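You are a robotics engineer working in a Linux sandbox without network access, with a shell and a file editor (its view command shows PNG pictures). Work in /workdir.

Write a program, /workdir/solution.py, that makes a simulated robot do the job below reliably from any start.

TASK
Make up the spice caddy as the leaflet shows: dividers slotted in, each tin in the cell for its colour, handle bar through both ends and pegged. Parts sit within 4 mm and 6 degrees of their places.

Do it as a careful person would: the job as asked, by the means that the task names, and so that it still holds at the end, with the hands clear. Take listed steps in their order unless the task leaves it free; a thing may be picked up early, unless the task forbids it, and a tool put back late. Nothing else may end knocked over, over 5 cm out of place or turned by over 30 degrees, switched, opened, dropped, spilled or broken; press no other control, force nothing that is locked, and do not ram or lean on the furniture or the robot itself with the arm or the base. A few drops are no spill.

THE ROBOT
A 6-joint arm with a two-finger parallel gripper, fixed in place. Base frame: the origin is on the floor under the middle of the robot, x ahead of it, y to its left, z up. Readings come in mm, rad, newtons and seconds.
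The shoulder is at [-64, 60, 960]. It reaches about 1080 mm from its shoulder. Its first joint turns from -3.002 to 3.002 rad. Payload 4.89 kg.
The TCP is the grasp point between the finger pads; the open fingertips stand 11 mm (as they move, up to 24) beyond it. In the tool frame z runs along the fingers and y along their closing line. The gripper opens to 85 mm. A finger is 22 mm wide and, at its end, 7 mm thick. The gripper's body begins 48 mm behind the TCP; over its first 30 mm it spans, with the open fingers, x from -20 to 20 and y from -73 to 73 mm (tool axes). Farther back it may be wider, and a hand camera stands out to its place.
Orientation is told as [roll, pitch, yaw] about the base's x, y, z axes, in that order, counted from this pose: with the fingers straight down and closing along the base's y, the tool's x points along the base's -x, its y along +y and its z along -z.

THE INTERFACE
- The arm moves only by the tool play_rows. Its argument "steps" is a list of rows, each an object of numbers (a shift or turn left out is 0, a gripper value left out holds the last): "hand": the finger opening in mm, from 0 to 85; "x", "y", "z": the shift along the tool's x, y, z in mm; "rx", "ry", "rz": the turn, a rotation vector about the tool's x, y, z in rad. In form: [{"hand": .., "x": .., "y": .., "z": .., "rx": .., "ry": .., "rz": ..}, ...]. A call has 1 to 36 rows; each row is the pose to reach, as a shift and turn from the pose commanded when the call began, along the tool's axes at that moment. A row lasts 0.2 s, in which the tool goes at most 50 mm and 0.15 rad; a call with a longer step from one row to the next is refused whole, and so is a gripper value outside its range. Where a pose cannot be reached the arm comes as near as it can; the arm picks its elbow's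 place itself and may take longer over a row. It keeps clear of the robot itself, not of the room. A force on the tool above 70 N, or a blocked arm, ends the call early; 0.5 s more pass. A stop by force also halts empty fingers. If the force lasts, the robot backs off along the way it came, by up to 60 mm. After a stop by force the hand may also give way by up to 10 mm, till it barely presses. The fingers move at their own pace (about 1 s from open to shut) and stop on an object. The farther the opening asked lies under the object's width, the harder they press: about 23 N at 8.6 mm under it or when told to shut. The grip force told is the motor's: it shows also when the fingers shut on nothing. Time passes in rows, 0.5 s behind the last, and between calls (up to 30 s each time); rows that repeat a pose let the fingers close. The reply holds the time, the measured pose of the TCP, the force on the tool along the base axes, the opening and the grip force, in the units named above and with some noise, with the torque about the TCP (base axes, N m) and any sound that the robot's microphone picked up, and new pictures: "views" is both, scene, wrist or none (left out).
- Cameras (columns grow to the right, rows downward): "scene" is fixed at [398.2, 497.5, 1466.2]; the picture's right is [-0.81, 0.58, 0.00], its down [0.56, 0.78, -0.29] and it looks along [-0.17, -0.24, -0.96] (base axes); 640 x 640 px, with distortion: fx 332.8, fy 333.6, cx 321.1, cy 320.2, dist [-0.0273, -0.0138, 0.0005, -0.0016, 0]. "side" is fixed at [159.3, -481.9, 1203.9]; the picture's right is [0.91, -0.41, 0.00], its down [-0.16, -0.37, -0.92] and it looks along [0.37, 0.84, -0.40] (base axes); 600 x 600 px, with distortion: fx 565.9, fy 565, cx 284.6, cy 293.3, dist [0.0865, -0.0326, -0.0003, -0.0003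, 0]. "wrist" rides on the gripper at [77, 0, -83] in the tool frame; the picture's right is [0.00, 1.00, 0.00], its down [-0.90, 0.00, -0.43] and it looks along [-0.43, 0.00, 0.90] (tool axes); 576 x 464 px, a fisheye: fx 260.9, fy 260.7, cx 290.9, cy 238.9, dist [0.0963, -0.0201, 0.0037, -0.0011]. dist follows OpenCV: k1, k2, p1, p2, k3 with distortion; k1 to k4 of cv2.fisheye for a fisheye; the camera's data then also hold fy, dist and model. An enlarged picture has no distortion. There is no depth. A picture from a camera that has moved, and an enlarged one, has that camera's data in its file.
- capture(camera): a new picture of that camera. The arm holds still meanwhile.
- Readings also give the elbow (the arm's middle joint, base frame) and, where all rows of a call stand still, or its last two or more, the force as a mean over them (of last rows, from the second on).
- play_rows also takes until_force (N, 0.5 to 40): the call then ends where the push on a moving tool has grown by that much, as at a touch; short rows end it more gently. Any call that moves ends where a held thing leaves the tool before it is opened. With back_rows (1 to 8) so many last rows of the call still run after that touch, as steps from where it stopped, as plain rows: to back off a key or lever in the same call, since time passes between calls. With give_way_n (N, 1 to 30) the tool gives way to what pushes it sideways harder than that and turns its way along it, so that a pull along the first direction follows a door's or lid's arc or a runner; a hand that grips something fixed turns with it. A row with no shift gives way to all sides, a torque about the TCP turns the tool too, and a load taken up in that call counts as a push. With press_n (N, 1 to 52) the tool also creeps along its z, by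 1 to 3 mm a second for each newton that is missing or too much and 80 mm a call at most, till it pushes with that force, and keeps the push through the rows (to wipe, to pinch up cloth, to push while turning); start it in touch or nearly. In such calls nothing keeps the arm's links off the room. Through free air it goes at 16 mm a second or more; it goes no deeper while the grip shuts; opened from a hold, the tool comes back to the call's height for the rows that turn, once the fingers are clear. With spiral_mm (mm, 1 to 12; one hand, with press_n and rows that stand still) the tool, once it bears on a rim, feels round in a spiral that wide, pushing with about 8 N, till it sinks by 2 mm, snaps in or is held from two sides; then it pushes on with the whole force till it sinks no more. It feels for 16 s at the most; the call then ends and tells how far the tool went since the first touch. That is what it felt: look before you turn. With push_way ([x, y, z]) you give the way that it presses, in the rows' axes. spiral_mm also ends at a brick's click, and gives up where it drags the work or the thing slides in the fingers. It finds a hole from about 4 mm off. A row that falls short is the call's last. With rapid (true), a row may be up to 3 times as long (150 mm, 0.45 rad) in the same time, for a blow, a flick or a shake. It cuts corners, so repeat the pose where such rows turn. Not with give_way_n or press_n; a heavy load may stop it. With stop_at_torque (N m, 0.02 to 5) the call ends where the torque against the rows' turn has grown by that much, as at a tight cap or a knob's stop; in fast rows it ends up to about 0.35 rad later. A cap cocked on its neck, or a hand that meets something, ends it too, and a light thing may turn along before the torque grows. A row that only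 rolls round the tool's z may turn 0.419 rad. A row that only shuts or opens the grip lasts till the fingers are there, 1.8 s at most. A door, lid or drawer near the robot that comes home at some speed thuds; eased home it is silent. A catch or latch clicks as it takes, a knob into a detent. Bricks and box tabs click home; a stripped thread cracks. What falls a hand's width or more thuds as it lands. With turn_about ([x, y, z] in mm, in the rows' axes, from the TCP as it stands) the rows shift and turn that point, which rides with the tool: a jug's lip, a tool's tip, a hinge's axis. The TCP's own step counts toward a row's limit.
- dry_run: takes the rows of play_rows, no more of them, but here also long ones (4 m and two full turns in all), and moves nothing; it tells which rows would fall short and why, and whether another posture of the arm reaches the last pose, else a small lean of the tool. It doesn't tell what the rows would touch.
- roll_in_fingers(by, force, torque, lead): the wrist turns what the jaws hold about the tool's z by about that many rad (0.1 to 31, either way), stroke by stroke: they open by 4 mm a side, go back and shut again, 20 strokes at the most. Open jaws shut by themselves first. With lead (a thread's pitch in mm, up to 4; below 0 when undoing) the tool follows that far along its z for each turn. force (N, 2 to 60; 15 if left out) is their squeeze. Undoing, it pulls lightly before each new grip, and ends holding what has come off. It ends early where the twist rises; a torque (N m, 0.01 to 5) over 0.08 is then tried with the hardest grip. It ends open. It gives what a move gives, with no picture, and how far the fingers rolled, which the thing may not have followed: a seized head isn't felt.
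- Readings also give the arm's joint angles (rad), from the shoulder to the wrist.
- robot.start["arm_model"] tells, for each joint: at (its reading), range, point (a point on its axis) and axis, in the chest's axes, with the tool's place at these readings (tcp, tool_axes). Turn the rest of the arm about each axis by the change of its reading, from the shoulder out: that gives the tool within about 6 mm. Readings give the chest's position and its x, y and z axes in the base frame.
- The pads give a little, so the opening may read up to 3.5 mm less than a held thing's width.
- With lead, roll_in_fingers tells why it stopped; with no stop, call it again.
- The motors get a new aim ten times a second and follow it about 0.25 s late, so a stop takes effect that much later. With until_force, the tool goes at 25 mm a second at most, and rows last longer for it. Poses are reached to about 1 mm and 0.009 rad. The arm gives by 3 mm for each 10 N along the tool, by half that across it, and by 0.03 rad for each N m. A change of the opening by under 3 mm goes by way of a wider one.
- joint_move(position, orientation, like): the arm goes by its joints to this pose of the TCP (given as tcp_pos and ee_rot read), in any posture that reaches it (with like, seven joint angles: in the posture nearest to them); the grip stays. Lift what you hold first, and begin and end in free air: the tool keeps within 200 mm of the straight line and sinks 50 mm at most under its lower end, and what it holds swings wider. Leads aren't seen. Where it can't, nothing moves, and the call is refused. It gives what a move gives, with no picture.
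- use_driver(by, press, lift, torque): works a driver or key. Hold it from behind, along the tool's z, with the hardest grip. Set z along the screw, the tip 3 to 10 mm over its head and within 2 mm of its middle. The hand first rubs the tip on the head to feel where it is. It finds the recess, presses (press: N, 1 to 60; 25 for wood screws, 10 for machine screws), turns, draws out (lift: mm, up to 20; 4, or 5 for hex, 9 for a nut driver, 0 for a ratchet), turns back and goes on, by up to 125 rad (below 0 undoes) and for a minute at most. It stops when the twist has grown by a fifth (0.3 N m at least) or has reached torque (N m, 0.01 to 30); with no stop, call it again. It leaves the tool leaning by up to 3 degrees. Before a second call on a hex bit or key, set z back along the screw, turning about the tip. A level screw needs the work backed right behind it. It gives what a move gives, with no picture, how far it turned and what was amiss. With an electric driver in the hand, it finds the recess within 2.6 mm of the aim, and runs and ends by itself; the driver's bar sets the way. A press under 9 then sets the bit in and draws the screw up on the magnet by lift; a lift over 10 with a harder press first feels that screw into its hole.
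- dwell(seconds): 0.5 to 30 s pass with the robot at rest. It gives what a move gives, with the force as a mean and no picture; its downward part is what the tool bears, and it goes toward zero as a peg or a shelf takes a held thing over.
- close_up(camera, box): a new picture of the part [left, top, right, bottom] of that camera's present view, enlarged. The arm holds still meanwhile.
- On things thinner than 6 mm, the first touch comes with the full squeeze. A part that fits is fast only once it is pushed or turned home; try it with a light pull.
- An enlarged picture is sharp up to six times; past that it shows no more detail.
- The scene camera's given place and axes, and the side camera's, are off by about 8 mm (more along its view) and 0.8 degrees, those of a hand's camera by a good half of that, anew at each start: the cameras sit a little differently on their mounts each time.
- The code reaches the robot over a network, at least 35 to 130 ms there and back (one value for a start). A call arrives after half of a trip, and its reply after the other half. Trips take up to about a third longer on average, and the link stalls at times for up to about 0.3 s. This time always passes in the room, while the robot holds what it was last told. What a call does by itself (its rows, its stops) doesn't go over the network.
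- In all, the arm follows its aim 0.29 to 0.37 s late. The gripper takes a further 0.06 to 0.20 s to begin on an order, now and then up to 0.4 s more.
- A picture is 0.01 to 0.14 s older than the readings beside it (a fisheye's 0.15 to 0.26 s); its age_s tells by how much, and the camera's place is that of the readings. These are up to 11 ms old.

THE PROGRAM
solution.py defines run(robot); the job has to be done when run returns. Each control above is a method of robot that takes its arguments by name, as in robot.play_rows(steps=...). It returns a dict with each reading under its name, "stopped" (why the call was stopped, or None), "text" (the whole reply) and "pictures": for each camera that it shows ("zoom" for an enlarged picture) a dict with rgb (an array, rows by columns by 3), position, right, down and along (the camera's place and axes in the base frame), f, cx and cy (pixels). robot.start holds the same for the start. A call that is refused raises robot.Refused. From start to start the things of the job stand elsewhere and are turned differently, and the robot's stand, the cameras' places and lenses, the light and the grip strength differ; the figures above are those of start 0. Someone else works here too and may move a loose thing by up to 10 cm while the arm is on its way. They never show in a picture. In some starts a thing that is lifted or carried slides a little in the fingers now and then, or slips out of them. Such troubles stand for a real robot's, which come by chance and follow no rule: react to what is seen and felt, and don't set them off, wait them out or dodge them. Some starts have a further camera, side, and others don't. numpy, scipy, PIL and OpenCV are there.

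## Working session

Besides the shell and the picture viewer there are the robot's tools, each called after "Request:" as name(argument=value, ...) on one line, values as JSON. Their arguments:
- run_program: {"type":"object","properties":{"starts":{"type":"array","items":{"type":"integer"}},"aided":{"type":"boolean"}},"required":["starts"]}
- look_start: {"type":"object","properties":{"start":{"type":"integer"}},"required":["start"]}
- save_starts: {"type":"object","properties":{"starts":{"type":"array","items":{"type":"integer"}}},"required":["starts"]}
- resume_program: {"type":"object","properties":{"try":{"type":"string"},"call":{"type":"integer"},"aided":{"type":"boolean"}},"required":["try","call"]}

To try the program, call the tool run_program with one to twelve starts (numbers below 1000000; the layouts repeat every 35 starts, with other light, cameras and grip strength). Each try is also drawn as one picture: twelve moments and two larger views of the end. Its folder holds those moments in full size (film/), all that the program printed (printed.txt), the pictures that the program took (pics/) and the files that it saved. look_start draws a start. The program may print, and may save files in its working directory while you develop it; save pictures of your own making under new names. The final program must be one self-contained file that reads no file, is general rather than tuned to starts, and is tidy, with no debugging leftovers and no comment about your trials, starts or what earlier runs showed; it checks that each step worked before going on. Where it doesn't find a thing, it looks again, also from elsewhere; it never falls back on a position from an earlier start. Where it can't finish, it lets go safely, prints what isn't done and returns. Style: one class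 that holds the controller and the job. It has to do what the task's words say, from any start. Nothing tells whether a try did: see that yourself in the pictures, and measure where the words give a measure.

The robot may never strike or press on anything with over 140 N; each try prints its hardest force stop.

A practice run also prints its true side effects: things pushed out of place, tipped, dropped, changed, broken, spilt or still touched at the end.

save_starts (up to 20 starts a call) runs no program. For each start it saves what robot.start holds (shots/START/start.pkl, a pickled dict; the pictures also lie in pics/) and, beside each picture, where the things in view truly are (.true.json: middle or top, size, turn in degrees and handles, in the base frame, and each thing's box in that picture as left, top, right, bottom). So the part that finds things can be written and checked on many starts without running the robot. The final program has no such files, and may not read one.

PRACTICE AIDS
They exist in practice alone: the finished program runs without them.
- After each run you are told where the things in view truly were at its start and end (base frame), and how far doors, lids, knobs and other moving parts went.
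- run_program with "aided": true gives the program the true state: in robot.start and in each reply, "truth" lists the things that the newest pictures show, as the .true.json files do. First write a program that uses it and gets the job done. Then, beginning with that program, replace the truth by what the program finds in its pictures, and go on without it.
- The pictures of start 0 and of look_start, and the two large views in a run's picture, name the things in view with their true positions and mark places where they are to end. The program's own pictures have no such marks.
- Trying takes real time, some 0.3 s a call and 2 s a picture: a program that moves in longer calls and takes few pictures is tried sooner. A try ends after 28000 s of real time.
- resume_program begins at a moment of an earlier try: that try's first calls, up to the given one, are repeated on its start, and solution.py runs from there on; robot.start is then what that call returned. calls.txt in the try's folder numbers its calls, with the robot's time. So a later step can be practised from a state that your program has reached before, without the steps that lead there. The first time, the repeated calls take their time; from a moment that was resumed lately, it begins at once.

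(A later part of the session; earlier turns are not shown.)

Request:
run_program(starts=[0,1,2,4,5,6,12,16,20,21,26,33])

```text
start 0: the program ran to its end; ended at 53 s after 33 calls; force stops 0; side effects: none; picture: runs/005_start0/film.png
truly, at the start (base frame, mm): short divider middle [430.0, 602.0, 768.0], turned 0.0 degrees; short divider middle [430.0, 648.0, 768.0], turned 0.0 degrees; short divider middle [430.0, 158.0, 768.0], turned 0.0 degrees; short divider middle [430.0, 112.0, 768.0], turned 0.0 degrees; long divider middle [440.0, 380.0, 768.0], turned -90.0 degrees; black spice tin middle [623.0, 768.0, 780.0], turned 168.0 degrees; green spice tin middle [386.0, -46.0, 761.0], turned 6.0 degrees; pink spice tin middle [647.0, 583.0, 790.0], turned 30.0 degrees; white spice tin middle [670.0, -7.0, 780.0], turned 172.0 degrees; blue spice tin middle [639.0, 150.0, 790.0], turned -97.0 degrees; red spice tin middle [455.0, -11.0, 780.0], turned 133.0 degrees; yellow spice tin middle [741.0, 682.0, 780.0], turned -48.0 degrees; purple spice tin middle [715.0, 97.0, 780.0], turned 94.0 degrees; orange spice tin middle [334.0, 722.0, 780.0], turned -105.0 degrees; teal spice tin middle [673.0, 433.0, 790.0], turned -88.0 degrees; handle bar middle [340.0, 369.0, 748.0], turned 87.0 degrees
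truly, at the end (base frame, mm): short divider middle [430.0, 602.0, 768.0], turned 0.0 degrees; short divider middle [430.0, 648.0, 768.0], turned 0.0 degrees; short divider middle [430.0, 158.0, 768.0], turned 0.0 degrees; short divider middle [430.0, 112.0, 768.0], turned 0.0 degrees; long divider middle [440.0, 380.0, 768.0], turned -90.0 degrees; black spice tin middle [623.0, 768.0, 780.0], turned 168.0 degrees; green spice tin middle [386.0, -46.0, 761.0], turned 6.0 degrees; pink spice tin middle [647.0, 583.0, 790.0], turned 30.0 degrees; white spice tin middle [670.0, -7.0, 780.0], turned 172.0 degrees; blue spice tin middle [639.0, 150.0, 790.0], turned -97.0 degrees; red spice tin middle [455.0, -11.0, 780.0], turned 133.0 degrees; yellow spice tin middle [741.0, 682.0, 780.0], turned -48.0 degrees; purple spice tin middle [715.0, 97.0, 780.0], turned 94.0 degrees; orange spice tin middle [334.0, 722.0, 780.0], turned -105.0 degrees; teal spice tin middle [673.0, 433.0, 790.0], turned -88.0 degrees; handle bar middle [340.0, 369.0, 748.0], turned 87.0 degrees
[[  1.   0.   0. 570.]
 [  0.   1.   0. 380.]
 [  0.   0.   1. 750.]
 [  0.   0.   0.   1.]]
[-115. -430.  313.] [-0.454 -0.232  1.969  1.696  1.597 -0.459]
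[ 130. -398.  311.] [-0.227  0.389  1.288  1.592  1.606 -1.127]
[ 110. -166.  338.] [ 0.178  0.38   1.253  1.614  1.709 -1.389]
[  0.   3. 334.] [ 0.417  0.309  1.356  1.682  1.52  -1.152]
[-191. -200.  314.] [ 0.152 -0.435  2.162  1.873  1.595  0.143]
[-135.    0.  325.] [ 0.663 -0.042  1.944  2.281  1.852  0.614]
[ 95.   0. 320.] [0.34  0.656 0.838 1.269 1.489 0.333]
[-191.  200.  314.] [0.908 0.354 1.374 1.813 1.688 0.901]
[-144.  376.  310.] [0.942 0.822 0.648 1.58  1.515 1.941]
[ 60. 331. 299.] [0.721 0.984 0.422 1.651 1.468 2.119]
[110. 166. 338.] [0.522 0.792 0.627 1.496 1.445 2.096]
[  0.  -3. 334.] [0.442 0.332 1.318 1.625 1.616 2.018]

start 1: the program ran to its end; ended at 56 s after 33 calls; force stops 0; side effects: none; picture: runs/005_start1/film.png
truly, at the start (base frame, mm): short divider middle [630.0, 552.0, 768.0], turned 0.0 degrees; short divider middle [630.0, 598.0, 768.0], turned 0.0 degrees; short divider middle [630.0, 108.0, 768.0], turned 0.0 degrees; short divider middle [630.0, 62.0, 768.0], turned 0.0 degrees; long divider middle [640.0, 330.0, 768.0], turned -90.0 degrees; black spice tin middle [506.0, 391.0, 780.0], turned -4.0 degrees; green spice tin middle [720.0, -72.0, 780.0], turned 92.0 degrees; pink spice tin middle [920.0, 616.0, 780.0], turned -118.0 degrees; white spice tin middle [512.0, 230.0, 780.0], turned -37.0 degrees; blue spice tin middle [844.0, 0.0, 790.0], turned 32.0 degrees; red spice tin middle [528.0, -45.0, 780.0], turned 18.0 degrees; yellow spice tin middle [837.0, 718.0, 780.0], turned 122.0 degrees; purple spice tin middle [656.0, -13.0, 790.0], turned 169.0 degrees; orange spice tin middle [578.0, 506.0, 790.0], turned -4.0 degrees; teal spice tin middle [772.0, 605.0, 790.0], turned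 144.0 degrees; handle bar middle [521.0, 634.0, 748.0], turned 90.0 degrees
truly, at the end (base frame, mm): short divider middle [630.0, 552.0, 768.0], turned 0.0 degrees; short divider middle [630.0, 598.0, 768.0], turned 0.0 degrees; short divider middle [630.0, 108.0, 768.0], turned 0.0 degrees; short divider middle [630.0, 62.0, 768.0], turned 0.0 degrees; long divider middle [640.0, 330.0, 768.0], turned -90.0 degrees; black spice tin middle [506.0, 391.0, 780.0], turned -4.0 degrees; green spice tin middle [720.0, -72.0, 780.0], turned 92.0 degrees; pink spice tin middle [920.0, 616.0, 780.0], turned -118.0 degrees; white spice tin middle [512.0, 230.0, 780.0], turned -37.0 degrees; blue spice tin middle [844.0, 0.0, 790.0], turned 32.0 degrees; red spice tin middle [528.0, -45.0, 780.0], turned 18.0 degrees; yellow spice tin middle [837.0, 718.0, 780.0], turned 122.0 degrees; purple spice tin middle [656.0, -13.0, 790.0], turned 169.0 degrees; orange spice tin middle [578.0, 506.0, 790.0], turned -4.0 degrees; teal spice tin middle [772.0, 605.0, 790.0], turned 144.0 degrees; handle bar middle [521.0, 634.0, 748.0], turned 90.0 degrees
[[ 1.0e+00 -5.0e-02  0.0e+00  7.7e+02]
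 [ 5.0e-02  1.0e+00  0.0e+00  3.2e+02]
 [ 0.0e+00  0.0e+00  1.0e+00  7.5e+02]
 [ 0.0e+00  0.0e+00  0.0e+00  1.0e+00]]
[-115. -430.  313.] [-0.389  0.321  1.391  1.676  1.59  -0.442]
[  69. -388.  312.] [-0.243  0.749  0.752  1.548  1.592 -2.19 ]
[  79. -173.  338.] [ 0.059  0.796  0.609  1.478  1.696 -2.07 ]
[  0.   3. 334.] [ 0.237  0.688  0.792  1.491  1.517 -1.382]
[-191. -200.  314.] [-0.049  0.031  1.785  1.96   1.559 -0.105]
[-135.    0.  325.] [0.344 0.195 1.71  2.354 1.702 0.264]
[ 43. -63. 325.] [0.113 0.846 0.517 1.271 1.414 1.051]
[-191.  200.  314.] [0.623 0.469 1.216 1.81  1.646 0.571]
[-158.  358.  306.] [0.712 0.817 0.691 1.679 1.47  1.651]
[ 19. 313. 286.] [0.553 1.049 0.391 1.817 1.445 1.908]
[ 34. 182. 332.] [0.438 0.963 0.37  1.553 1.529 2.96 ]
[  0.  -3. 334.] [0.262 0.723 0.726 1.44  1.621 1.78 ]

start 2: the program ran to its end; ended at 67 s after 55 calls; force stops 0; side effects: none; picture: runs/005_start2/film.png
truly, at the start (base frame, mm): short divider middle [530.0, 552.0, 768.0], turned 0.0 degrees; short divider middle [530.0, 598.0, 768.0], turned 0.0 degrees; short divider middle [530.0, 108.0, 768.0], turned 0.0 degrees; short divider middle [530.0, 62.0, 768.0], turned 0.0 degrees; long divider middle [540.0, 330.0, 768.0], turned -90.0 degrees; black spice tin middle [615.0, 662.0, 790.0], turned -107.0 degrees; green spice tin middle [824.0, 9.0, 780.0], turned -150.0 degrees; pink spice tin middle [753.0, 679.0, 790.0], turned 88.0 degrees; white spice tin middle [726.0, -53.0, 780.0], turned 140.0 degrees; blue spice tin middle [840.0, 51.0, 761.0], turned 71.0 degrees; red spice tin middle [578.0, -23.0, 790.0], turned 11.0 degrees; yellow spice tin middle [407.0, 489.0, 780.0], turned -55.0 degrees; purple spice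 tin middle [644.0, -74.0, 780.0], turned 17.0 degrees; orange spice tin middle [482.0, 739.0, 780.0], turned -165.0 degrees; teal spice tin middle [835.0, 583.0, 780.0], turned -16.0 degrees; handle bar middle [488.0, 330.0, 768.0], turned -90.0 degrees
truly, at the end (base frame, mm): short divider middle [530.0, 552.0, 768.0], turned 0.0 degrees; short divider middle [530.0, 598.0, 768.0], turned 0.0 degrees; short divider middle [530.0, 108.0, 768.0], turned 0.0 degrees; short divider middle [530.0, 62.0, 768.0], turned 0.0 degrees; long divider middle [540.0, 330.0, 768.0], turned -90.0 degrees; black spice tin middle [615.0, 662.0, 790.0], turned -107.0 degrees; green spice tin middle [824.0, 9.0, 780.0], turned -150.0 degrees; pink spice tin middle [753.0, 679.0, 790.0], turned 88.0 degrees; white spice tin middle [726.0, -53.0, 780.0], turned 140.0 degrees; blue spice tin middle [840.0, 51.0, 761.0], turned 71.0 degrees; red spice tin middle [578.0, -23.0, 790.0], turned 11.0 degrees; yellow spice tin middle [407.0, 489.0, 780.0], turned -55.0 degrees; purple spice tin middle [644.0, -74.0, 780.0], turned 17.0 degrees; orange spice tin middle [482.0, 739.0, 780.0], turned -165.0 degrees; teal spice tin middle [835.0, 583.0, 780.0], turned -16.0 degrees; handle bar middle [488.0, 330.0, 768.0], turned -90.0 degrees
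[[  1.   0.   0. 660.]
 [  0.   1.   0. 330.]
 [  0.   0.   1. 750.]
 [  0.   0.   0.   1.]]
[-115. -430.  313.] [-0.468  0.01   1.756  1.726  1.595 -0.471]
[ 130. -398.  311.] [-0.265  0.632  0.916  1.466  1.606 -1.168]
[ 110. -166.  338.] [ 0.089  0.578  0.963  1.529  1.712 -1.482]
[  0.   3. 334.] [ 0.293  0.428  1.199  1.642  1.518 -1.274]
[-191. -200.  314.] [-0.014 -0.264  2.046  1.932  1.567 -0.016]
[-135.    0.  325.] [0.466 0.014 1.904 2.344 1.773 0.419]
[ 95.   0. 320.] [0.25  0.916 0.372 1.051 1.51  0.241]
[-191.  200.  314.] [0.75  0.361 1.374 1.843 1.676 0.745]
[-144.  376.  310.] [0.817 0.826 0.637 1.566 1.503 1.817]
[ 24. 338. 295.] [0.663 0.953 0.515 1.763 1.532 2.555]
[ 79. 173. 338.] [0.452 0.848 0.532 1.496 1.484 2.529]
[  0.  -3. 334.] [0.321 0.452 1.154 1.588 1.625 1.895]

start 4: the program ran to its end; ended at 52 s after 33 calls; force stops 0; side effects: none; picture: runs/005_start4/film.png
truly, at the start (base frame, mm): short divider middle [580.0, 552.0, 768.0], turned 0.0 degrees; short divider middle [580.0, 598.0, 768.0], turned 0.0 degrees; short divider middle [580.0, 108.0, 768.0], turned 0.0 degrees; short divider middle [580.0, 62.0, 768.0], turned 0.0 degrees; long divider middle [590.0, 330.0, 768.0], turned -90.0 degrees; black spice tin middle [451.0, 476.0, 761.0], turned 87.0 degrees; green spice tin middle [727.0, 75.0, 790.0], turned 127.0 degrees; pink spice tin middle [718.0, 556.0, 790.0], turned 128.0 degrees; white spice tin middle [713.0, -83.0, 780.0], turned -20.0 degrees; blue spice tin middle [801.0, -105.0, 761.0], turned -176.0 degrees; red spice tin middle [821.0, 198.0, 790.0], turned -68.0 degrees; yellow spice tin middle [865.0, 691.0, 780.0], turned 75.0 degrees; purple spice tin middle [641.0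, -102.0, 762.0], turned 5.0 degrees; orange spice tin middle [462.0, 645.0, 780.0], turned -32.0 degrees; teal spice tin middle [763.0, 766.0, 761.0], turned -1.0 degrees; handle bar middle [484.0, 160.0, 748.0], turned 87.0 degrees
truly, at the end (base frame, mm): short divider middle [580.0, 552.0, 768.0], turned 0.0 degrees; short divider middle [580.0, 598.0, 768.0], turned 0.0 degrees; short divider middle [580.0, 108.0, 768.0], turned 0.0 degrees; short divider middle [580.0, 62.0, 768.0], turned 0.0 degrees; long divider middle [590.0, 330.0, 768.0], turned -90.0 degrees; black spice tin middle [451.0, 476.0, 761.0], turned 87.0 degrees; green spice tin middle [727.0, 75.0, 790.0], turned 127.0 degrees; pink spice tin middle [718.0, 556.0, 790.0], turned 128.0 degrees; white spice tin middle [713.0, -83.0, 780.0], turned -20.0 degrees; blue spice tin middle [801.0, -105.0, 761.0], turned -176.0 degrees; red spice tin middle [821.0, 198.0, 790.0], turned -68.0 degrees; yellow spice tin middle [865.0, 691.0, 780.0], turned 75.0 degrees; purple spice tin middle [641.0, -102.0, 762.0], turned 5.0 degrees; orange spice tin middle [462.0, 645.0, 780.0], turned -32.0 degrees; teal spice tin middle [763.0, 766.0, 761.0], turned -1.0 degrees; handle bar middle [484.0, 160.0, 748.0], turned 87.0 degrees
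[[  1.   0.   0. 710.]
 [  0.   1.   0. 340.]
 [  0.   0.   1. 750.]
 [  0.   0.   0.   1.]]
[-115. -430.  313.] [-0.41   0.12   1.642  1.723  1.587 -0.412]
[ 130. -398.  311.] [-0.237  0.801  0.63   1.349  1.606 -1.134]
[ 110. -166.  338.] [ 0.098  0.75   0.674  1.405  1.712 -1.471]
[  0.   3. 334.] [ 0.286  0.553  1.007  1.576  1.525 -1.281]
[-191. -200.  314.] [ 0.01  -0.126  1.936  1.957  1.567  0.009]
[-135.    0.  325.] [0.445 0.124 1.789 2.337 1.77  0.405]
[ 65. -54. 323.] [0.159 0.798 0.599 1.241 1.422 1.15 ]
[-191.  200.  314.] [0.709 0.449 1.25  1.812 1.665 0.7  ]
[-156.  357.  306.] [0.77  0.805 0.712 1.693 1.478 1.766]
[  8. 324. 287.] [0.632 0.983 0.51  1.857 1.518 2.529]
[ 59. 158. 332.] [0.426 0.84  0.595 1.635 1.463 2.505]
[  0.  -3. 334.] [0.311 0.586 0.944 1.511 1.62  1.883]

start 5: the program ran to its end; ended at 54 s after 33 calls; force stops 0; side effects: none; picture: runs/005_start5/film.png
truly, at the start (base frame, mm): short divider middle [630.0, -48.0, 768.0], turned 0.0 degrees; short divider middle [630.0, -2.0, 768.0], turned 0.0 degrees; short divider middle [630.0, -492.0, 768.0], turned 0.0 degrees; short divider middle [630.0, -538.0, 768.0], turned 0.0 degrees; long divider middle [640.0, -270.0, 768.0], turned -90.0 degrees; black spice tin middle [760.0, -44.0, 790.0], turned -82.0 degrees; green spice tin middle [949.0, -574.0, 761.0], turned 87.0 degrees; pink spice tin middle [924.0, 61.0, 780.0], turned -177.0 degrees; white spice tin middle [530.0, -343.0, 780.0], turned 107.0 degrees; blue spice tin middle [840.0, -686.0, 762.0], turned -176.0 degrees; red spice tin middle [647.0, -677.0, 780.0], turned 164.0 degrees; yellow spice tin middle [529.0, 55.0, 780.0], turned 24.0 degrees; purple spice tin middle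 [773.0, -494.0, 790.0], turned 99.0 degrees; orange spice tin middle [633.0, 162.0, 762.0], turned -178.0 degrees; teal spice tin middle [797.0, 48.0, 790.0], turned 129.0 degrees; handle bar middle [588.0, -270.0, 768.0], turned -90.0 degrees
truly, at the end (base frame, mm): short divider middle [630.0, -48.0, 768.0], turned 0.0 degrees; short divider middle [630.0, -2.0, 768.0], turned 0.0 degrees; short divider middle [630.0, -492.0, 768.0], turned 0.0 degrees; short divider middle [630.0, -538.0, 768.0], turned 0.0 degrees; long divider middle [640.0, -270.0, 768.0], turned -90.0 degrees; black spice tin middle [760.0, -44.0, 790.0], turned -82.0 degrees; green spice tin middle [949.0, -574.0, 761.0], turned 87.0 degrees; pink spice tin middle [924.0, 61.0, 780.0], turned -177.0 degrees; white spice tin middle [530.0, -343.0, 780.0], turned 107.0 degrees; blue spice tin middle [840.0, -686.0, 762.0], turned -176.0 degrees; red spice tin middle [647.0, -677.0, 780.0], turned 164.0 degrees; yellow spice tin middle [529.0, 55.0, 780.0], turned 24.0 degrees; purple spice tin middle [773.0, -494.0, 790.0], turned 99.0 degrees; orange spice tin middle [633.0, 162.0, 762.0], turned -178.0 degrees; teal spice tin middle [797.0, 48.0, 790.0], turned 129.0 degrees; handle bar middle [588.0, -270.0, 768.0], turned -90.0 degrees
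[[   1.    0.    0.  750.]
 [   0.    1.    0. -270.]
 [   0.    0.    1.  750.]
 [   0.    0.    0.    1.]]
[-144. -376.  310.] [-1.014  0.85   0.595  1.557  1.621 -2.005]
[   4. -329.  287.] [-0.873  0.895  0.675  1.944  1.515 -2.749]
[  58. -160.  332.] [-0.665  0.848  0.574  1.63   1.621 -2.74 ]
[  0.   3. 334.] [-0.567  0.602  0.922  1.496  1.522 -2.138]
[-191. -200.  314.] [-0.997  0.379  1.342  1.808  1.45  -0.99 ]
[-135.    0.  325.] [-0.806  0.086  1.806  2.227  1.239 -0.752]
[ 65.  54. 323.] [-0.394  0.897  0.424  1.197  1.751 -1.388]
[-191.  200.  314.] [-0.438 -0.072  1.88   1.943  1.508 -0.435]
[-115.  430.  313.] [0.04  0.244 1.492 1.696 1.564 0.045]
[101. 385. 313.] [-0.033  0.805  0.637  1.414  1.529  1.36 ]
[110. 166. 338.] [-0.335  0.853  0.478  1.283  1.442  1.234]
[  0.  -3. 334.] [-0.546  0.576  0.977  1.583  1.611  1.023]

start 6: the program ran to its end; ended at 67 s after 55 calls; force stops 0; side effects: none; picture: runs/005_start6/film.png
truly, at the start (base frame, mm): short divider middle [480.0, 602.0, 768.0], turned 0.0 degrees; short divider middle [480.0, 648.0, 768.0], turned 0.0 degrees; short divider middle [480.0, 158.0, 768.0], turned 0.0 degrees; short divider middle [480.0, 112.0, 768.0], turned 0.0 degrees; long divider middle [490.0, 380.0, 768.0], turned -90.0 degrees; black spice tin middle [368.0, 413.0, 780.0], turned 56.0 degrees; green spice tin middle [771.0, 60.0, 780.0], turned -70.0 degrees; pink spice tin middle [815.0, 642.0, 761.0], turned -88.0 degrees; white spice tin middle [692.0, 59.0, 790.0], turned -159.0 degrees; blue spice tin middle [685.0, 178.0, 790.0], turned 20.0 degrees; red spice tin middle [378.0, 233.0, 780.0], turned -55.0 degrees; yellow spice tin middle [605.0, 794.0, 780.0], turned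 -53.0 degrees; purple spice tin middle [554.0, -26.0, 780.0], turned -50.0 degrees; orange spice tin middle [416.0, 806.0, 762.0], turned 5.0 degrees; teal spice tin middle [618.0, 644.0, 790.0], turned 39.0 degrees; handle bar middle [438.0, 380.0, 768.0], turned -90.0 degrees
truly, at the end (base frame, mm): short divider middle [480.0, 602.0, 768.0], turned 0.0 degrees; short divider middle [480.0, 648.0, 768.0], turned 0.0 degrees; short divider middle [480.0, 158.0, 768.0], turned 0.0 degrees; short divider middle [480.0, 112.0, 768.0], turned 0.0 degrees; long divider middle [490.0, 380.0, 768.0], turned -90.0 degrees; black spice tin middle [368.0, 413.0, 780.0], turned 56.0 degrees; green spice tin middle [771.0, 60.0, 780.0], turned -70.0 degrees; pink spice tin middle [815.0, 642.0, 761.0], turned -88.0 degrees; white spice tin middle [692.0, 59.0, 790.0], turned -159.0 degrees; blue spice tin middle [685.0, 178.0, 790.0], turned 20.0 degrees; red spice tin middle [378.0, 233.0, 780.0], turned -55.0 degrees; yellow spice tin middle [605.0, 794.0, 780.0], turned -53.0 degrees; purple spice tin middle [554.0, -26.0, 780.0], turned -50.0 degrees; orange spice tin middle [416.0, 806.0, 762.0], turned 5.0 degrees; teal spice tin middle [618.0, 644.0, 790.0], turned 39.0 degrees; handle bar middle [438.0, 380.0, 768.0], turned -90.0 degrees
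[[ 9.9e-01 -1.0e-01  0.0e+00  6.4e+02]
 [ 1.0e-01  9.9e-01  0.0e+00  4.0e+02]
 [ 0.0e+00  0.0e+00  1.0e+00  7.5e+02]
 [ 0.0e+00  0.0e+00  0.0e+00  1.0e+00]]
[-115. -430.  313.] [-0.332  0.042  1.719  1.726  1.593 -0.431]
[ 130. -398.  311.] [-0.145  0.689  0.822  1.428  1.606 -1.15 ]
[ 110. -166.  338.] [ 0.202  0.637  0.867  1.494  1.712 -1.473]
[  0.   3. 334.] [ 0.398  0.482  1.117  1.609  1.52  -1.276]
[-191. -200.  314.] [ 0.112 -0.209  2.002  1.939  1.573  0.009]
[-135.    0.  325.] [0.567 0.061 1.857 2.34  1.77  0.421]
[ 87. -31. 321.] [0.307 0.853 0.494 1.141 1.466 0.689]
[-191.  200.  314.] [0.841 0.403 1.307 1.815 1.663 0.738]
[-144.  376.  310.] [0.913 0.89  0.52  1.515 1.51  1.799]
[ 41. 320. 293.] [0.714 1.004 0.431 1.749 1.452 2.012]
[ 90. 150. 334.] [0.504 0.873 0.51  1.52  1.415 1.981]
[  0.  -3. 334.] [0.428 0.501 1.079 1.562 1.621 1.89 ]

start 12: the program ran to its end; ended at 57 s after 33 calls; force stops 0; side effects: none; picture: runs/005_start12/film.png
truly, at the start (base frame, mm): short divider middle [630.0, 52.0, 768.0], turned 0.0 degrees; short divider middle [630.0, 98.0, 768.0], turned 0.0 degrees; short divider middle [630.0, -392.0, 768.0], turned 0.0 degrees; short divider middle [630.0, -438.0, 768.0], turned 0.0 degrees; long divider middle [640.0, -170.0, 768.0], turned -90.0 degrees; black spice tin middle [703.0, 248.0, 762.0], turned -9.0 degrees; green spice tin middle [874.0, -205.0, 790.0], turned -92.0 degrees; pink spice tin middle [855.0, 92.0, 790.0], turned 10.0 degrees; white spice tin middle [521.0, -443.0, 780.0], turned -90.0 degrees; blue spice tin middle [940.0, -488.0, 780.0], turned -153.0 degrees; red spice tin middle [815.0, -381.0, 790.0], turned 137.0 degrees; yellow spice tin middle [788.0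, 260.0, 762.0], turned -178.0 degrees; purple spice tin middle [763.0, -562.0, 780.0], turned -167.0 degrees; orange spice tin middle [510.0, 144.0, 780.0], turned -165.0 degrees; teal spice tin middle [845.0, 246.0, 762.0], turned -178.0 degrees; handle bar middle [588.0, -170.0, 768.0], turned -90.0 degrees
truly, at the end (base frame, mm): short divider middle [630.0, 52.0, 768.0], turned 0.0 degrees; short divider middle [630.0, 98.0, 768.0], turned 0.0 degrees; short divider middle [630.0, -392.0, 768.0], turned 0.0 degrees; short divider middle [630.0, -438.0, 768.0], turned 0.0 degrees; long divider middle [640.0, -170.0, 768.0], turned -90.0 degrees; black spice tin middle [703.0, 248.0, 762.0], turned -9.0 degrees; green spice tin middle [874.0, -205.0, 790.0], turned -92.0 degrees; pink spice tin middle [855.0, 92.0, 790.0], turned 10.0 degrees; white spice tin middle [521.0, -443.0, 780.0], turned -90.0 degrees; blue spice tin middle [940.0, -488.0, 780.0], turned -153.0 degrees; red spice tin middle [815.0, -381.0, 790.0], turned 137.0 degrees; yellow spice tin middle [788.0, 260.0, 762.0], turned -178.0 degrees; purple spice tin middle [763.0, -562.0, 780.0], turned -167.0 degrees; orange spice tin middle [510.0, 144.0, 780.0], turned -165.0 degrees; teal spice tin middle [845.0, 246.0, 762.0], turned -178.0 degrees; handle bar middle [588.0, -170.0, 768.0], turned -90.0 degrees
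[[   1.    0.    0.  760.]
 [   0.    1.    0. -170.]
 [   0.    0.    1.  750.]
 [   0.    0.    0.    1.]]
[-122. -399.  312.] [-0.929  0.791  0.672  1.503  1.632 -1.424]
[  47. -344.  302.] [-0.742  1.002  0.38   1.627  1.604 -2.131]
[  79. -173.  338.] [-0.555  0.881  0.473  1.484  1.637 -2.625]
[  0.   3. 334.] [-0.438  0.546  1.012  1.532  1.524 -2.012]
[-191. -200.  314.] [-0.888  0.243  1.529  1.864  1.457 -0.885]
[-135.    0.  325.] [-0.632  0.016  1.897  2.297  1.304 -0.579]
[ 65.  54. 323.] [-0.274  0.846  0.51   1.22   1.735 -1.264]
[-191.  200.  314.] [-0.227 -0.056  1.874  1.962  1.538 -0.23 ]
[-115.  430.  313.] [0.204 0.36  1.328 1.644 1.559 0.208]
[101. 385. 313.] [0.087 0.909 0.45  1.346 1.529 1.485]
[110. 166. 338.] [-0.216  0.838  0.511  1.314  1.431  1.354]
[  0.  -3. 334.] [-0.41   0.529  1.045  1.597  1.621  1.161]

start 16: the program ran to its end; ended at 63 s after 55 calls; force stops 0; side effects: none; picture: runs/005_start16/film.png
truly, at the start (base frame, mm): short divider middle [530.0, 552.0, 768.0], turned 0.0 degrees; short divider middle [530.0, 598.0, 768.0], turned 0.0 degrees; short divider middle [530.0, 108.0, 768.0], turned 0.0 degrees; short divider middle [530.0, 62.0, 768.0], turned 0.0 degrees; long divider middle [540.0, 330.0, 768.0], turned -90.0 degrees; black spice tin middle [674.0, 588.0, 790.0], turned 136.0 degrees; green spice tin middle [620.0, -77.0, 780.0], turned 33.0 degrees; pink spice tin middle [591.0, 721.0, 780.0], turned 46.0 degrees; white spice tin middle [512.0, -65.0, 780.0], turned -158.0 degrees; blue spice tin middle [825.0, 25.0, 780.0], turned -170.0 degrees; red spice tin middle [407.0, 128.0, 780.0], turned -26.0 degrees; yellow spice tin middle [704.0, 763.0, 762.0], turned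 -4.0 degrees; purple spice tin middle [661.0, 25.0, 790.0], turned -36.0 degrees; orange spice tin middle [860.0, 596.0, 761.0], turned 95.0 degrees; teal spice tin middle [549.0, 750.0, 762.0], turned 175.0 degrees; handle bar middle [488.0, 330.0, 768.0], turned -90.0 degrees
truly, at the end (base frame, mm): short divider middle [530.0, 552.0, 768.0], turned 0.0 degrees; short divider middle [530.0, 598.0, 768.0], turned 0.0 degrees; short divider middle [530.0, 108.0, 768.0], turned 0.0 degrees; short divider middle [530.0, 62.0, 768.0], turned 0.0 degrees; long divider middle [540.0, 330.0, 768.0], turned -90.0 degrees; black spice tin middle [674.0, 588.0, 790.0], turned 136.0 degrees; green spice tin middle [620.0, -77.0, 780.0], turned 33.0 degrees; pink spice tin middle [591.0, 721.0, 780.0], turned 46.0 degrees; white spice tin middle [512.0, -65.0, 780.0], turned -158.0 degrees; blue spice tin middle [825.0, 25.0, 780.0], turned -170.0 degrees; red spice tin middle [407.0, 128.0, 780.0], turned -26.0 degrees; yellow spice tin middle [704.0, 763.0, 762.0], turned -4.0 degrees; purple spice tin middle [661.0, 25.0, 790.0], turned -36.0 degrees; orange spice tin middle [860.0, 596.0, 761.0], turned 95.0 degrees; teal spice tin middle [549.0, 750.0, 762.0], turned 175.0 degrees; handle bar middle [488.0, 330.0, 768.0], turned -90.0 degrees
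[[ 1.0e+00 -5.0e-02  0.0e+00  6.8e+02]
 [ 5.0e-02  1.0e+00  0.0e+00  3.4e+02]
 [ 0.0e+00  0.0e+00  1.0e+00  7.5e+02]
 [ 0.0e+00  0.0e+00  0.0e+00  1.0e+00]]
[-115. -430.  313.] [-0.421  0.113  1.646  1.724  1.588 -0.476]
[ 130. -398.  311.] [-0.229  0.752  0.714  1.382  1.611 -1.182]
[ 110. -166.  338.] [ 0.11   0.67   0.81   1.48   1.714 -1.511]
[  0.   3. 334.] [ 0.297  0.489  1.108  1.607  1.522 -1.323]
[-191. -200.  314.] [-0.021 -0.183  1.986  1.946  1.557 -0.072]
[-135.    0.  325.] [0.445 0.049 1.871 2.354 1.744 0.349]
[ 87. -31. 321.] [0.209 0.894 0.415 1.101 1.468 0.656]
[-191.  200.  314.] [0.735 0.37  1.361 1.843 1.658 0.674]
[-144.  376.  310.] [0.817 0.836 0.621 1.555 1.499 1.761]
[ 22. 340. 295.] [0.668 0.993 0.433 1.721 1.522 2.517]
[ 79. 173. 338.] [0.468 0.944 0.351 1.41  1.494 2.489]
[  0.  -3. 334.] [0.323 0.513 1.068 1.564 1.62  1.841]

start 20: the program ran to its end; ended at 57 s after 33 calls; force stops 0; side effects: none; picture: runs/005_start20/film.png
truly, at the start (base frame, mm): short divider middle [624.0, -197.0, 768.0], turned -45.0 degrees; short divider middle [656.0, -164.0, 768.0], turned -45.0 degrees; short divider middle [310.0, -511.0, 768.0], turned -45.0 degrees; short divider middle [277.0, -543.0, 768.0], turned -45.0 degrees; long divider middle [474.0, -361.0, 768.0], turned -135.0 degrees; black spice tin middle [877.0, -300.0, 790.0], turned 166.0 degrees; green spice tin middle [507.0, -755.0, 780.0], turned -167.0 degrees; pink spice tin middle [815.0, -257.0, 790.0], turned -3.0 degrees; white spice tin middle [197.0, -544.0, 790.0], turned 32.0 degrees; blue spice tin middle [140.0, -578.0, 780.0], turned 141.0 degrees; red spice tin middle [260.0, -730.0, 780.0], turned -131.0 degrees; yellow spice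 tin middle [684.0, -79.0, 790.0], turned 123.0 degrees; purple spice tin middle [453.0, -665.0, 790.0], turned 59.0 degrees; orange spice tin middle [816.0, -115.0, 761.0], turned -48.0 degrees; teal spice tin middle [866.0, -189.0, 780.0], turned -64.0 degrees; handle bar middle [407.0, -278.0, 754.0], turned 56.0 degrees
truly, at the end (base frame, mm): short divider middle [624.0, -197.0, 768.0], turned -45.0 degrees; short divider middle [656.0, -164.0, 768.0], turned -45.0 degrees; short divider middle [310.0, -511.0, 768.0], turned -45.0 degrees; short divider middle [277.0, -543.0, 768.0], turned -45.0 degrees; long divider middle [474.0, -361.0, 768.0], turned -135.0 degrees; black spice tin middle [877.0, -300.0, 790.0], turned 166.0 degrees; green spice tin middle [507.0, -755.0, 780.0], turned -167.0 degrees; pink spice tin middle [815.0, -257.0, 790.0], turned -3.0 degrees; white spice tin middle [197.0, -544.0, 790.0], turned 32.0 degrees; blue spice tin middle [140.0, -578.0, 780.0], turned 141.0 degrees; red spice tin middle [260.0, -730.0, 780.0], turned -131.0 degrees; yellow spice tin middle [684.0, -79.0, 790.0], turned 123.0 degrees; purple spice tin middle [453.0, -665.0, 790.0], turned 59.0 degrees; orange spice tin middle [816.0, -115.0, 761.0], turned -48.0 degrees; teal spice tin middle [866.0, -189.0, 780.0], turned -64.0 degrees; handle bar middle [407.0, -278.0, 754.0], turned 56.0 degrees
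[[ 7.1e-01  7.1e-01  0.0e+00  5.5e+02]
 [-7.1e-01  7.1e-01  0.0e+00 -4.5e+02]
 [ 0.0e+00  0.0e+00  1.0e+00  7.5e+02]
 [ 0.0e+00  0.0e+00  0.0e+00  1.0e+00]]
[-115. -430.  313.] [-1.606  0.449  1.213  1.634  1.595 -0.822]
[  69. -388.  312.] [-1.403  0.798  0.668  1.522  1.576 -2.515]
[ 110. -166.  338.] [-1.087  0.723  0.738  1.503  1.712 -1.874]
[  0.   3. 334.] [-0.962  0.387  1.25   1.627  1.518 -1.744]
[-191. -200.  314.] [-1.449 -0.07   1.881  1.93   1.475 -0.658]
[-135.    0.  325.] [-1.042 -0.14   2.059  2.374  1.457 -0.229]
[ 95.   0. 320.] [-0.916  0.892  0.419  1.07   1.597 -0.129]
[-191.  200.  314.] [-0.579 -0.005  1.817  1.946  1.602  0.206]
[-115.  430.  313.] [-0.284  0.543  1.07   1.574  1.552  0.501]
[ 69. 388. 312.] [-0.433  0.913  0.456  1.422  1.555  2.25 ]
[110. 166. 338.] [-0.754  0.757  0.665  1.428  1.422  1.599]
[  0.  -3. 334.] [-0.932  0.387  1.255  1.649  1.621  1.424]

start 21: the program ran to its end; ended at 97 s after 38 calls; force stops 0; side effects: none; picture: runs/005_start21/film.png
truly, at the start (base frame, mm): short divider middle [480.0, 602.0, 768.0], turned 0.0 degrees; short divider middle [480.0, 648.0, 768.0], turned 0.0 degrees; short divider middle [480.0, 158.0, 768.0], turned 0.0 degrees; short divider middle [480.0, 112.0, 768.0], turned 0.0 degrees; long divider middle [490.0, 380.0, 768.0], turned -90.0 degrees; black spice tin middle [654.0, 782.0, 780.0], turned -117.0 degrees; green spice tin middle [612.0, -52.0, 761.0], turned -8.0 degrees; pink spice tin middle [785.0, 684.0, 780.0], turned -82.0 degrees; white spice tin middle [507.0, -9.0, 780.0], turned -93.0 degrees; blue spice tin middle [764.0, 24.0, 780.0], turned -81.0 degrees; red spice tin middle [689.0, -16.0, 780.0], turned -115.0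 degrees; yellow spice tin middle [358.0, 666.0, 780.0], turned 174.0 degrees; purple spice tin middle [616.0, 92.0, 790.0], turned 174.0 degrees; orange spice tin middle [712.0, 682.0, 790.0], turned 137.0 degrees; teal spice tin middle [506.0, 771.0, 780.0], turned -27.0 degrees; handle bar middle [438.0, 380.0, 768.0], turned -90.0 degrees
truly, at the end (base frame, mm): short divider middle [480.0, 602.0, 768.0], turned 0.0 degrees; short divider middle [480.0, 648.0, 768.0], turned 0.0 degrees; short divider middle [480.0, 158.0, 768.0], turned 0.0 degrees; short divider middle [480.0, 112.0, 768.0], turned 0.0 degrees; long divider middle [490.0, 380.0, 768.0], turned -90.0 degrees; black spice tin middle [654.0, 782.0, 780.0], turned -117.0 degrees; green spice tin middle [612.0, -52.0, 761.0], turned -8.0 degrees; pink spice tin middle [785.0, 684.0, 780.0], turned -82.0 degrees; white spice tin middle [507.0, -9.0, 780.0], turned -93.0 degrees; blue spice tin middle [764.0, 24.0, 780.0], turned -81.0 degrees; red spice tin middle [689.0, -16.0, 780.0], turned -115.0 degrees; yellow spice tin middle [358.0, 666.0, 780.0], turned 174.0 degrees; purple spice tin middle [616.0, 92.0, 790.0], turned 174.0 degrees; orange spice tin middle [712.0, 682.0, 790.0], turned 137.0 degrees; teal spice tin middle [506.0, 771.0, 780.0], turned -27.0 degrees; handle bar middle [438.0, 380.0, 768.0], turned -90.0 degrees
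[[-9.9e-01 -1.0e-01  0.0e+00  5.8e+02]
 [ 1.0e-01 -9.9e-01  0.0e+00  3.8e+02]
 [ 0.0e+00  0.0e+00  1.0e+00  7.5e+02]
 [ 0.0e+00  0.0e+00  0.0e+00  1.0e+00]]
[ -70. -329.  285.] [ 0.679  0.97   0.548  1.899  1.492 -2.824]
[ 120. -344.  303.] [0.864 0.791 0.756 1.754 1.532 2.705]
[ 110. -166.  338.] [0.689 0.408 1.246 1.758 1.473 2.37 ]
[  0.   3. 334.] [0.436 0.353 1.297 1.621 1.62  2.117]
[-187. -114.  302.] [0.356 0.993 0.333 1.337 1.318 2.618]
[-122.   16.  330.] [ 0.255  0.878  0.419  0.915  1.382 -2.812]
[ 95.   0. 320.] [ 0.572  0.108  1.71   2.007  1.723 -2.482]
[-199.  231.  312.] [-0.038  0.59   0.977  1.408  1.484  2.707]
[-115.  430.  313.] [-0.33   0.188  1.578  1.81   1.569  2.918]
[130. 398. 311.] [-0.408 -0.468  2.159  1.784  1.557 -2.534]
[110. 166. 338.] [ 0.293 -0.08   1.777  1.637  1.705 -1.173]
[  0.  -3. 334.] [ 0.41   0.321  1.351  1.702  1.524 -1.058]

start 26: the program ran to its end; ended at 68 s after 55 calls; force stops 0; side effects: none; picture: runs/005_start26/film.png
truly, at the start (base frame, mm): short divider middle [530.0, 702.0, 768.0], turned 0.0 degrees; short divider middle [530.0, 748.0, 768.0], turned 0.0 degrees; short divider middle [530.0, 258.0, 768.0], turned 0.0 degrees; short divider middle [530.0, 212.0, 768.0], turned 0.0 degrees; long divider middle [540.0, 480.0, 768.0], turned -90.0 degrees; black spice tin middle [571.0, 865.0, 780.0], turned -171.0 degrees; green spice tin middle [461.0, 131.0, 790.0], turned 179.0 degrees; pink spice tin middle [477.0, 803.0, 790.0], turned 156.0 degrees; white spice tin middle [574.0, 65.0, 762.0], turned -180.0 degrees; blue spice tin middle [741.0, 221.0, 790.0], turned 29.0 degrees; red spice tin middle [708.0, 74.0, 780.0], turned 114.0 degrees; yellow spice tin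 middle [649.0, 708.0, 790.0], turned 102.0 degrees; purple spice tin middle [864.0, 93.0, 762.0], turned -97.0 degrees; orange spice tin middle [417.0, 703.0, 780.0], turned 125.0 degrees; teal spice tin middle [664.0, 829.0, 790.0], turned -90.0 degrees; handle bar middle [488.0, 480.0, 768.0], turned -90.0 degrees
truly, at the end (base frame, mm): short divider middle [530.0, 702.0, 768.0], turned 0.0 degrees; short divider middle [530.0, 748.0, 768.0], turned 0.0 degrees; short divider middle [530.0, 258.0, 768.0], turned 0.0 degrees; short divider middle [530.0, 212.0, 768.0], turned 0.0 degrees; long divider middle [540.0, 480.0, 768.0], turned -90.0 degrees; black spice tin middle [571.0, 865.0, 780.0], turned -171.0 degrees; green spice tin middle [461.0, 131.0, 790.0], turned 179.0 degrees; pink spice tin middle [477.0, 803.0, 790.0], turned 156.0 degrees; white spice tin middle [574.0, 65.0, 762.0], turned -180.0 degrees; blue spice tin middle [741.0, 221.0, 790.0], turned 29.0 degrees; red spice tin middle [708.0, 74.0, 780.0], turned 114.0 degrees; yellow spice tin middle [649.0, 708.0, 790.0], turned 102.0 degrees; purple spice tin middle [864.0, 93.0, 762.0], turned -97.0 degrees; orange spice tin middle [417.0, 703.0, 780.0], turned 125.0 degrees; teal spice tin middle [664.0, 829.0, 790.0], turned -90.0 degrees; handle bar middle [488.0, 480.0, 768.0], turned -90.0 degrees
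[[  1.   0.   0. 660.]
 [  0.   1.   0. 480.]
 [  0.   0.   1. 750.]
 [  0.   0.   0.   1.]]
[-115. -430.  313.] [-0.171 -0.005  1.773  1.723  1.578 -0.168]
[ 130. -398.  311.] [-0.066  0.632  0.92   1.466  1.588 -0.972]
[ 110. -166.  338.] [ 0.286  0.761  0.644  1.367  1.712 -1.281]
[  0.   3. 334.] [ 0.487  0.658  0.841  1.522  1.522 -1.077]
[-191. -200.  314.] [ 0.351 -0.075  1.89   1.953  1.618  0.344]
[-135.    0.  325.] [0.705 0.272 1.595 2.236 1.868 0.646]
[ 65. -54. 323.] [0.346 0.838 0.536 1.25  1.396 1.339]
[-191.  200.  314.] [0.894 0.705 0.834 1.628 1.682 0.897]
[-172.  317.  291.] [0.899 0.871 0.698 1.902 1.466 1.895]
[ -6. 287. 265.] [0.756 1.011 0.585 2.114 1.497 2.662]
[ 44. 138. 324.] [0.586 0.88  0.572 1.731 1.47  2.665]
[  0.  -3. 334.] [0.51  0.7   0.757 1.431 1.614 2.08 ]

start 33: the program ran to its end; ended at 54 s after 33 calls; force stops 0; side effects: none; picture: runs/005_start33/film.png
truly, at the start (base frame, mm): short divider middle [580.0, 602.0, 768.0], turned 0.0 degrees; short divider middle [580.0, 648.0, 768.0], turned 0.0 degrees; short divider middle [580.0, 158.0, 768.0], turned 0.0 degrees; short divider middle [580.0, 112.0, 768.0], turned 0.0 degrees; long divider middle [590.0, 380.0, 768.0], turned -90.0 degrees; black spice tin middle [879.0, 646.0, 780.0], turned -164.0 degrees; green spice tin middle [467.0, 166.0, 780.0], turned 1.0 degrees; pink spice tin middle [725.0, 615.0, 790.0], turned -10.0 degrees; white spice tin middle [482.0, 15.0, 780.0], turned 163.0 degrees; blue spice tin middle [817.0, 135.0, 790.0], turned -148.0 degrees; red spice tin middle [577.0, -42.0, 762.0], turned -174.0 degrees; yellow spice tin middle [485.0, 749.0, 780.0], turned -65.0 degrees; purple spice tin middle [808.0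, -13.0, 780.0], turned 117.0 degrees; orange spice tin middle [570.0, 784.0, 780.0], turned -153.0 degrees; teal spice tin middle [795.0, 687.0, 790.0], turned 170.0 degrees; handle bar middle [538.0, 380.0, 768.0], turned -90.0 degrees
truly, at the end (base frame, mm): short divider middle [580.0, 602.0, 768.0], turned 0.0 degrees; short divider middle [580.0, 648.0, 768.0], turned 0.0 degrees; short divider middle [580.0, 158.0, 768.0], turned 0.0 degrees; short divider middle [580.0, 112.0, 768.0], turned 0.0 degrees; long divider middle [590.0, 380.0, 768.0], turned -90.0 degrees; black spice tin middle [879.0, 646.0, 780.0], turned -164.0 degrees; green spice tin middle [467.0, 166.0, 780.0], turned 1.0 degrees; pink spice tin middle [725.0, 615.0, 790.0], turned -10.0 degrees; white spice tin middle [482.0, 15.0, 780.0], turned 163.0 degrees; blue spice tin middle [817.0, 135.0, 790.0], turned -148.0 degrees; red spice tin middle [577.0, -42.0, 762.0], turned -174.0 degrees; yellow spice tin middle [485.0, 749.0, 780.0], turned -65.0 degrees; purple spice tin middle [808.0, -13.0, 780.0], turned 117.0 degrees; orange spice tin middle [570.0, 784.0, 780.0], turned -153.0 degrees; teal spice tin middle [795.0, 687.0, 790.0], turned 170.0 degrees; handle bar middle [538.0, 380.0, 768.0], turned -90.0 degrees
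[[ 9.9e-01 -1.0e-01  0.0e+00  7.5e+02]
 [ 1.0e-01  9.9e-01  0.0e+00  3.8e+02]
 [ 0.0e+00  0.0e+00  1.0e+00  7.5e+02]
 [ 0.0e+00  0.0e+00  0.0e+00  1.0e+00]]
[-115. -430.  313.] [-0.307  0.316  1.395  1.674  1.585 -0.415]
[ 101. -385.  313.] [-0.138  0.948  0.374  1.307  1.623 -1.641]
[  79. -173.  338.] [ 0.14   0.808  0.588  1.461  1.695 -2.039]
[  0.   3. 334.] [ 0.321  0.733  0.716  1.457  1.524 -1.354]
[-191. -200.  314.] [ 0.047  0.031  1.789  1.969  1.56  -0.056]
[-135.    0.  325.] [0.435 0.223 1.674 2.337 1.717 0.297]
[ 43. -64. 325.] [0.192 0.876 0.464 1.251 1.408 1.08 ]
[-191.  200.  314.] [0.707 0.513 1.155 1.789 1.653 0.595]
[-158.  358.  306.] [0.785 0.897 0.541 1.606 1.473 1.672]
[-10. 315. 277.] [0.656 0.962 0.614 2.021 1.494 2.459]
[ 37. 147. 325.] [0.452 0.866 0.595 1.724 1.436 2.424]
[  0.  -3. 334.] [0.346 0.757 0.658 1.401 1.625 1.817]
```

```bash
cd /workdir; ls runs
```

```text
003_start2
004_start2
005_start0
005_start1
005_start12
005_start16
005_start2
005_start20
005_start21
005_start26
005_start33
005_start4
005_start5
005_start6
```

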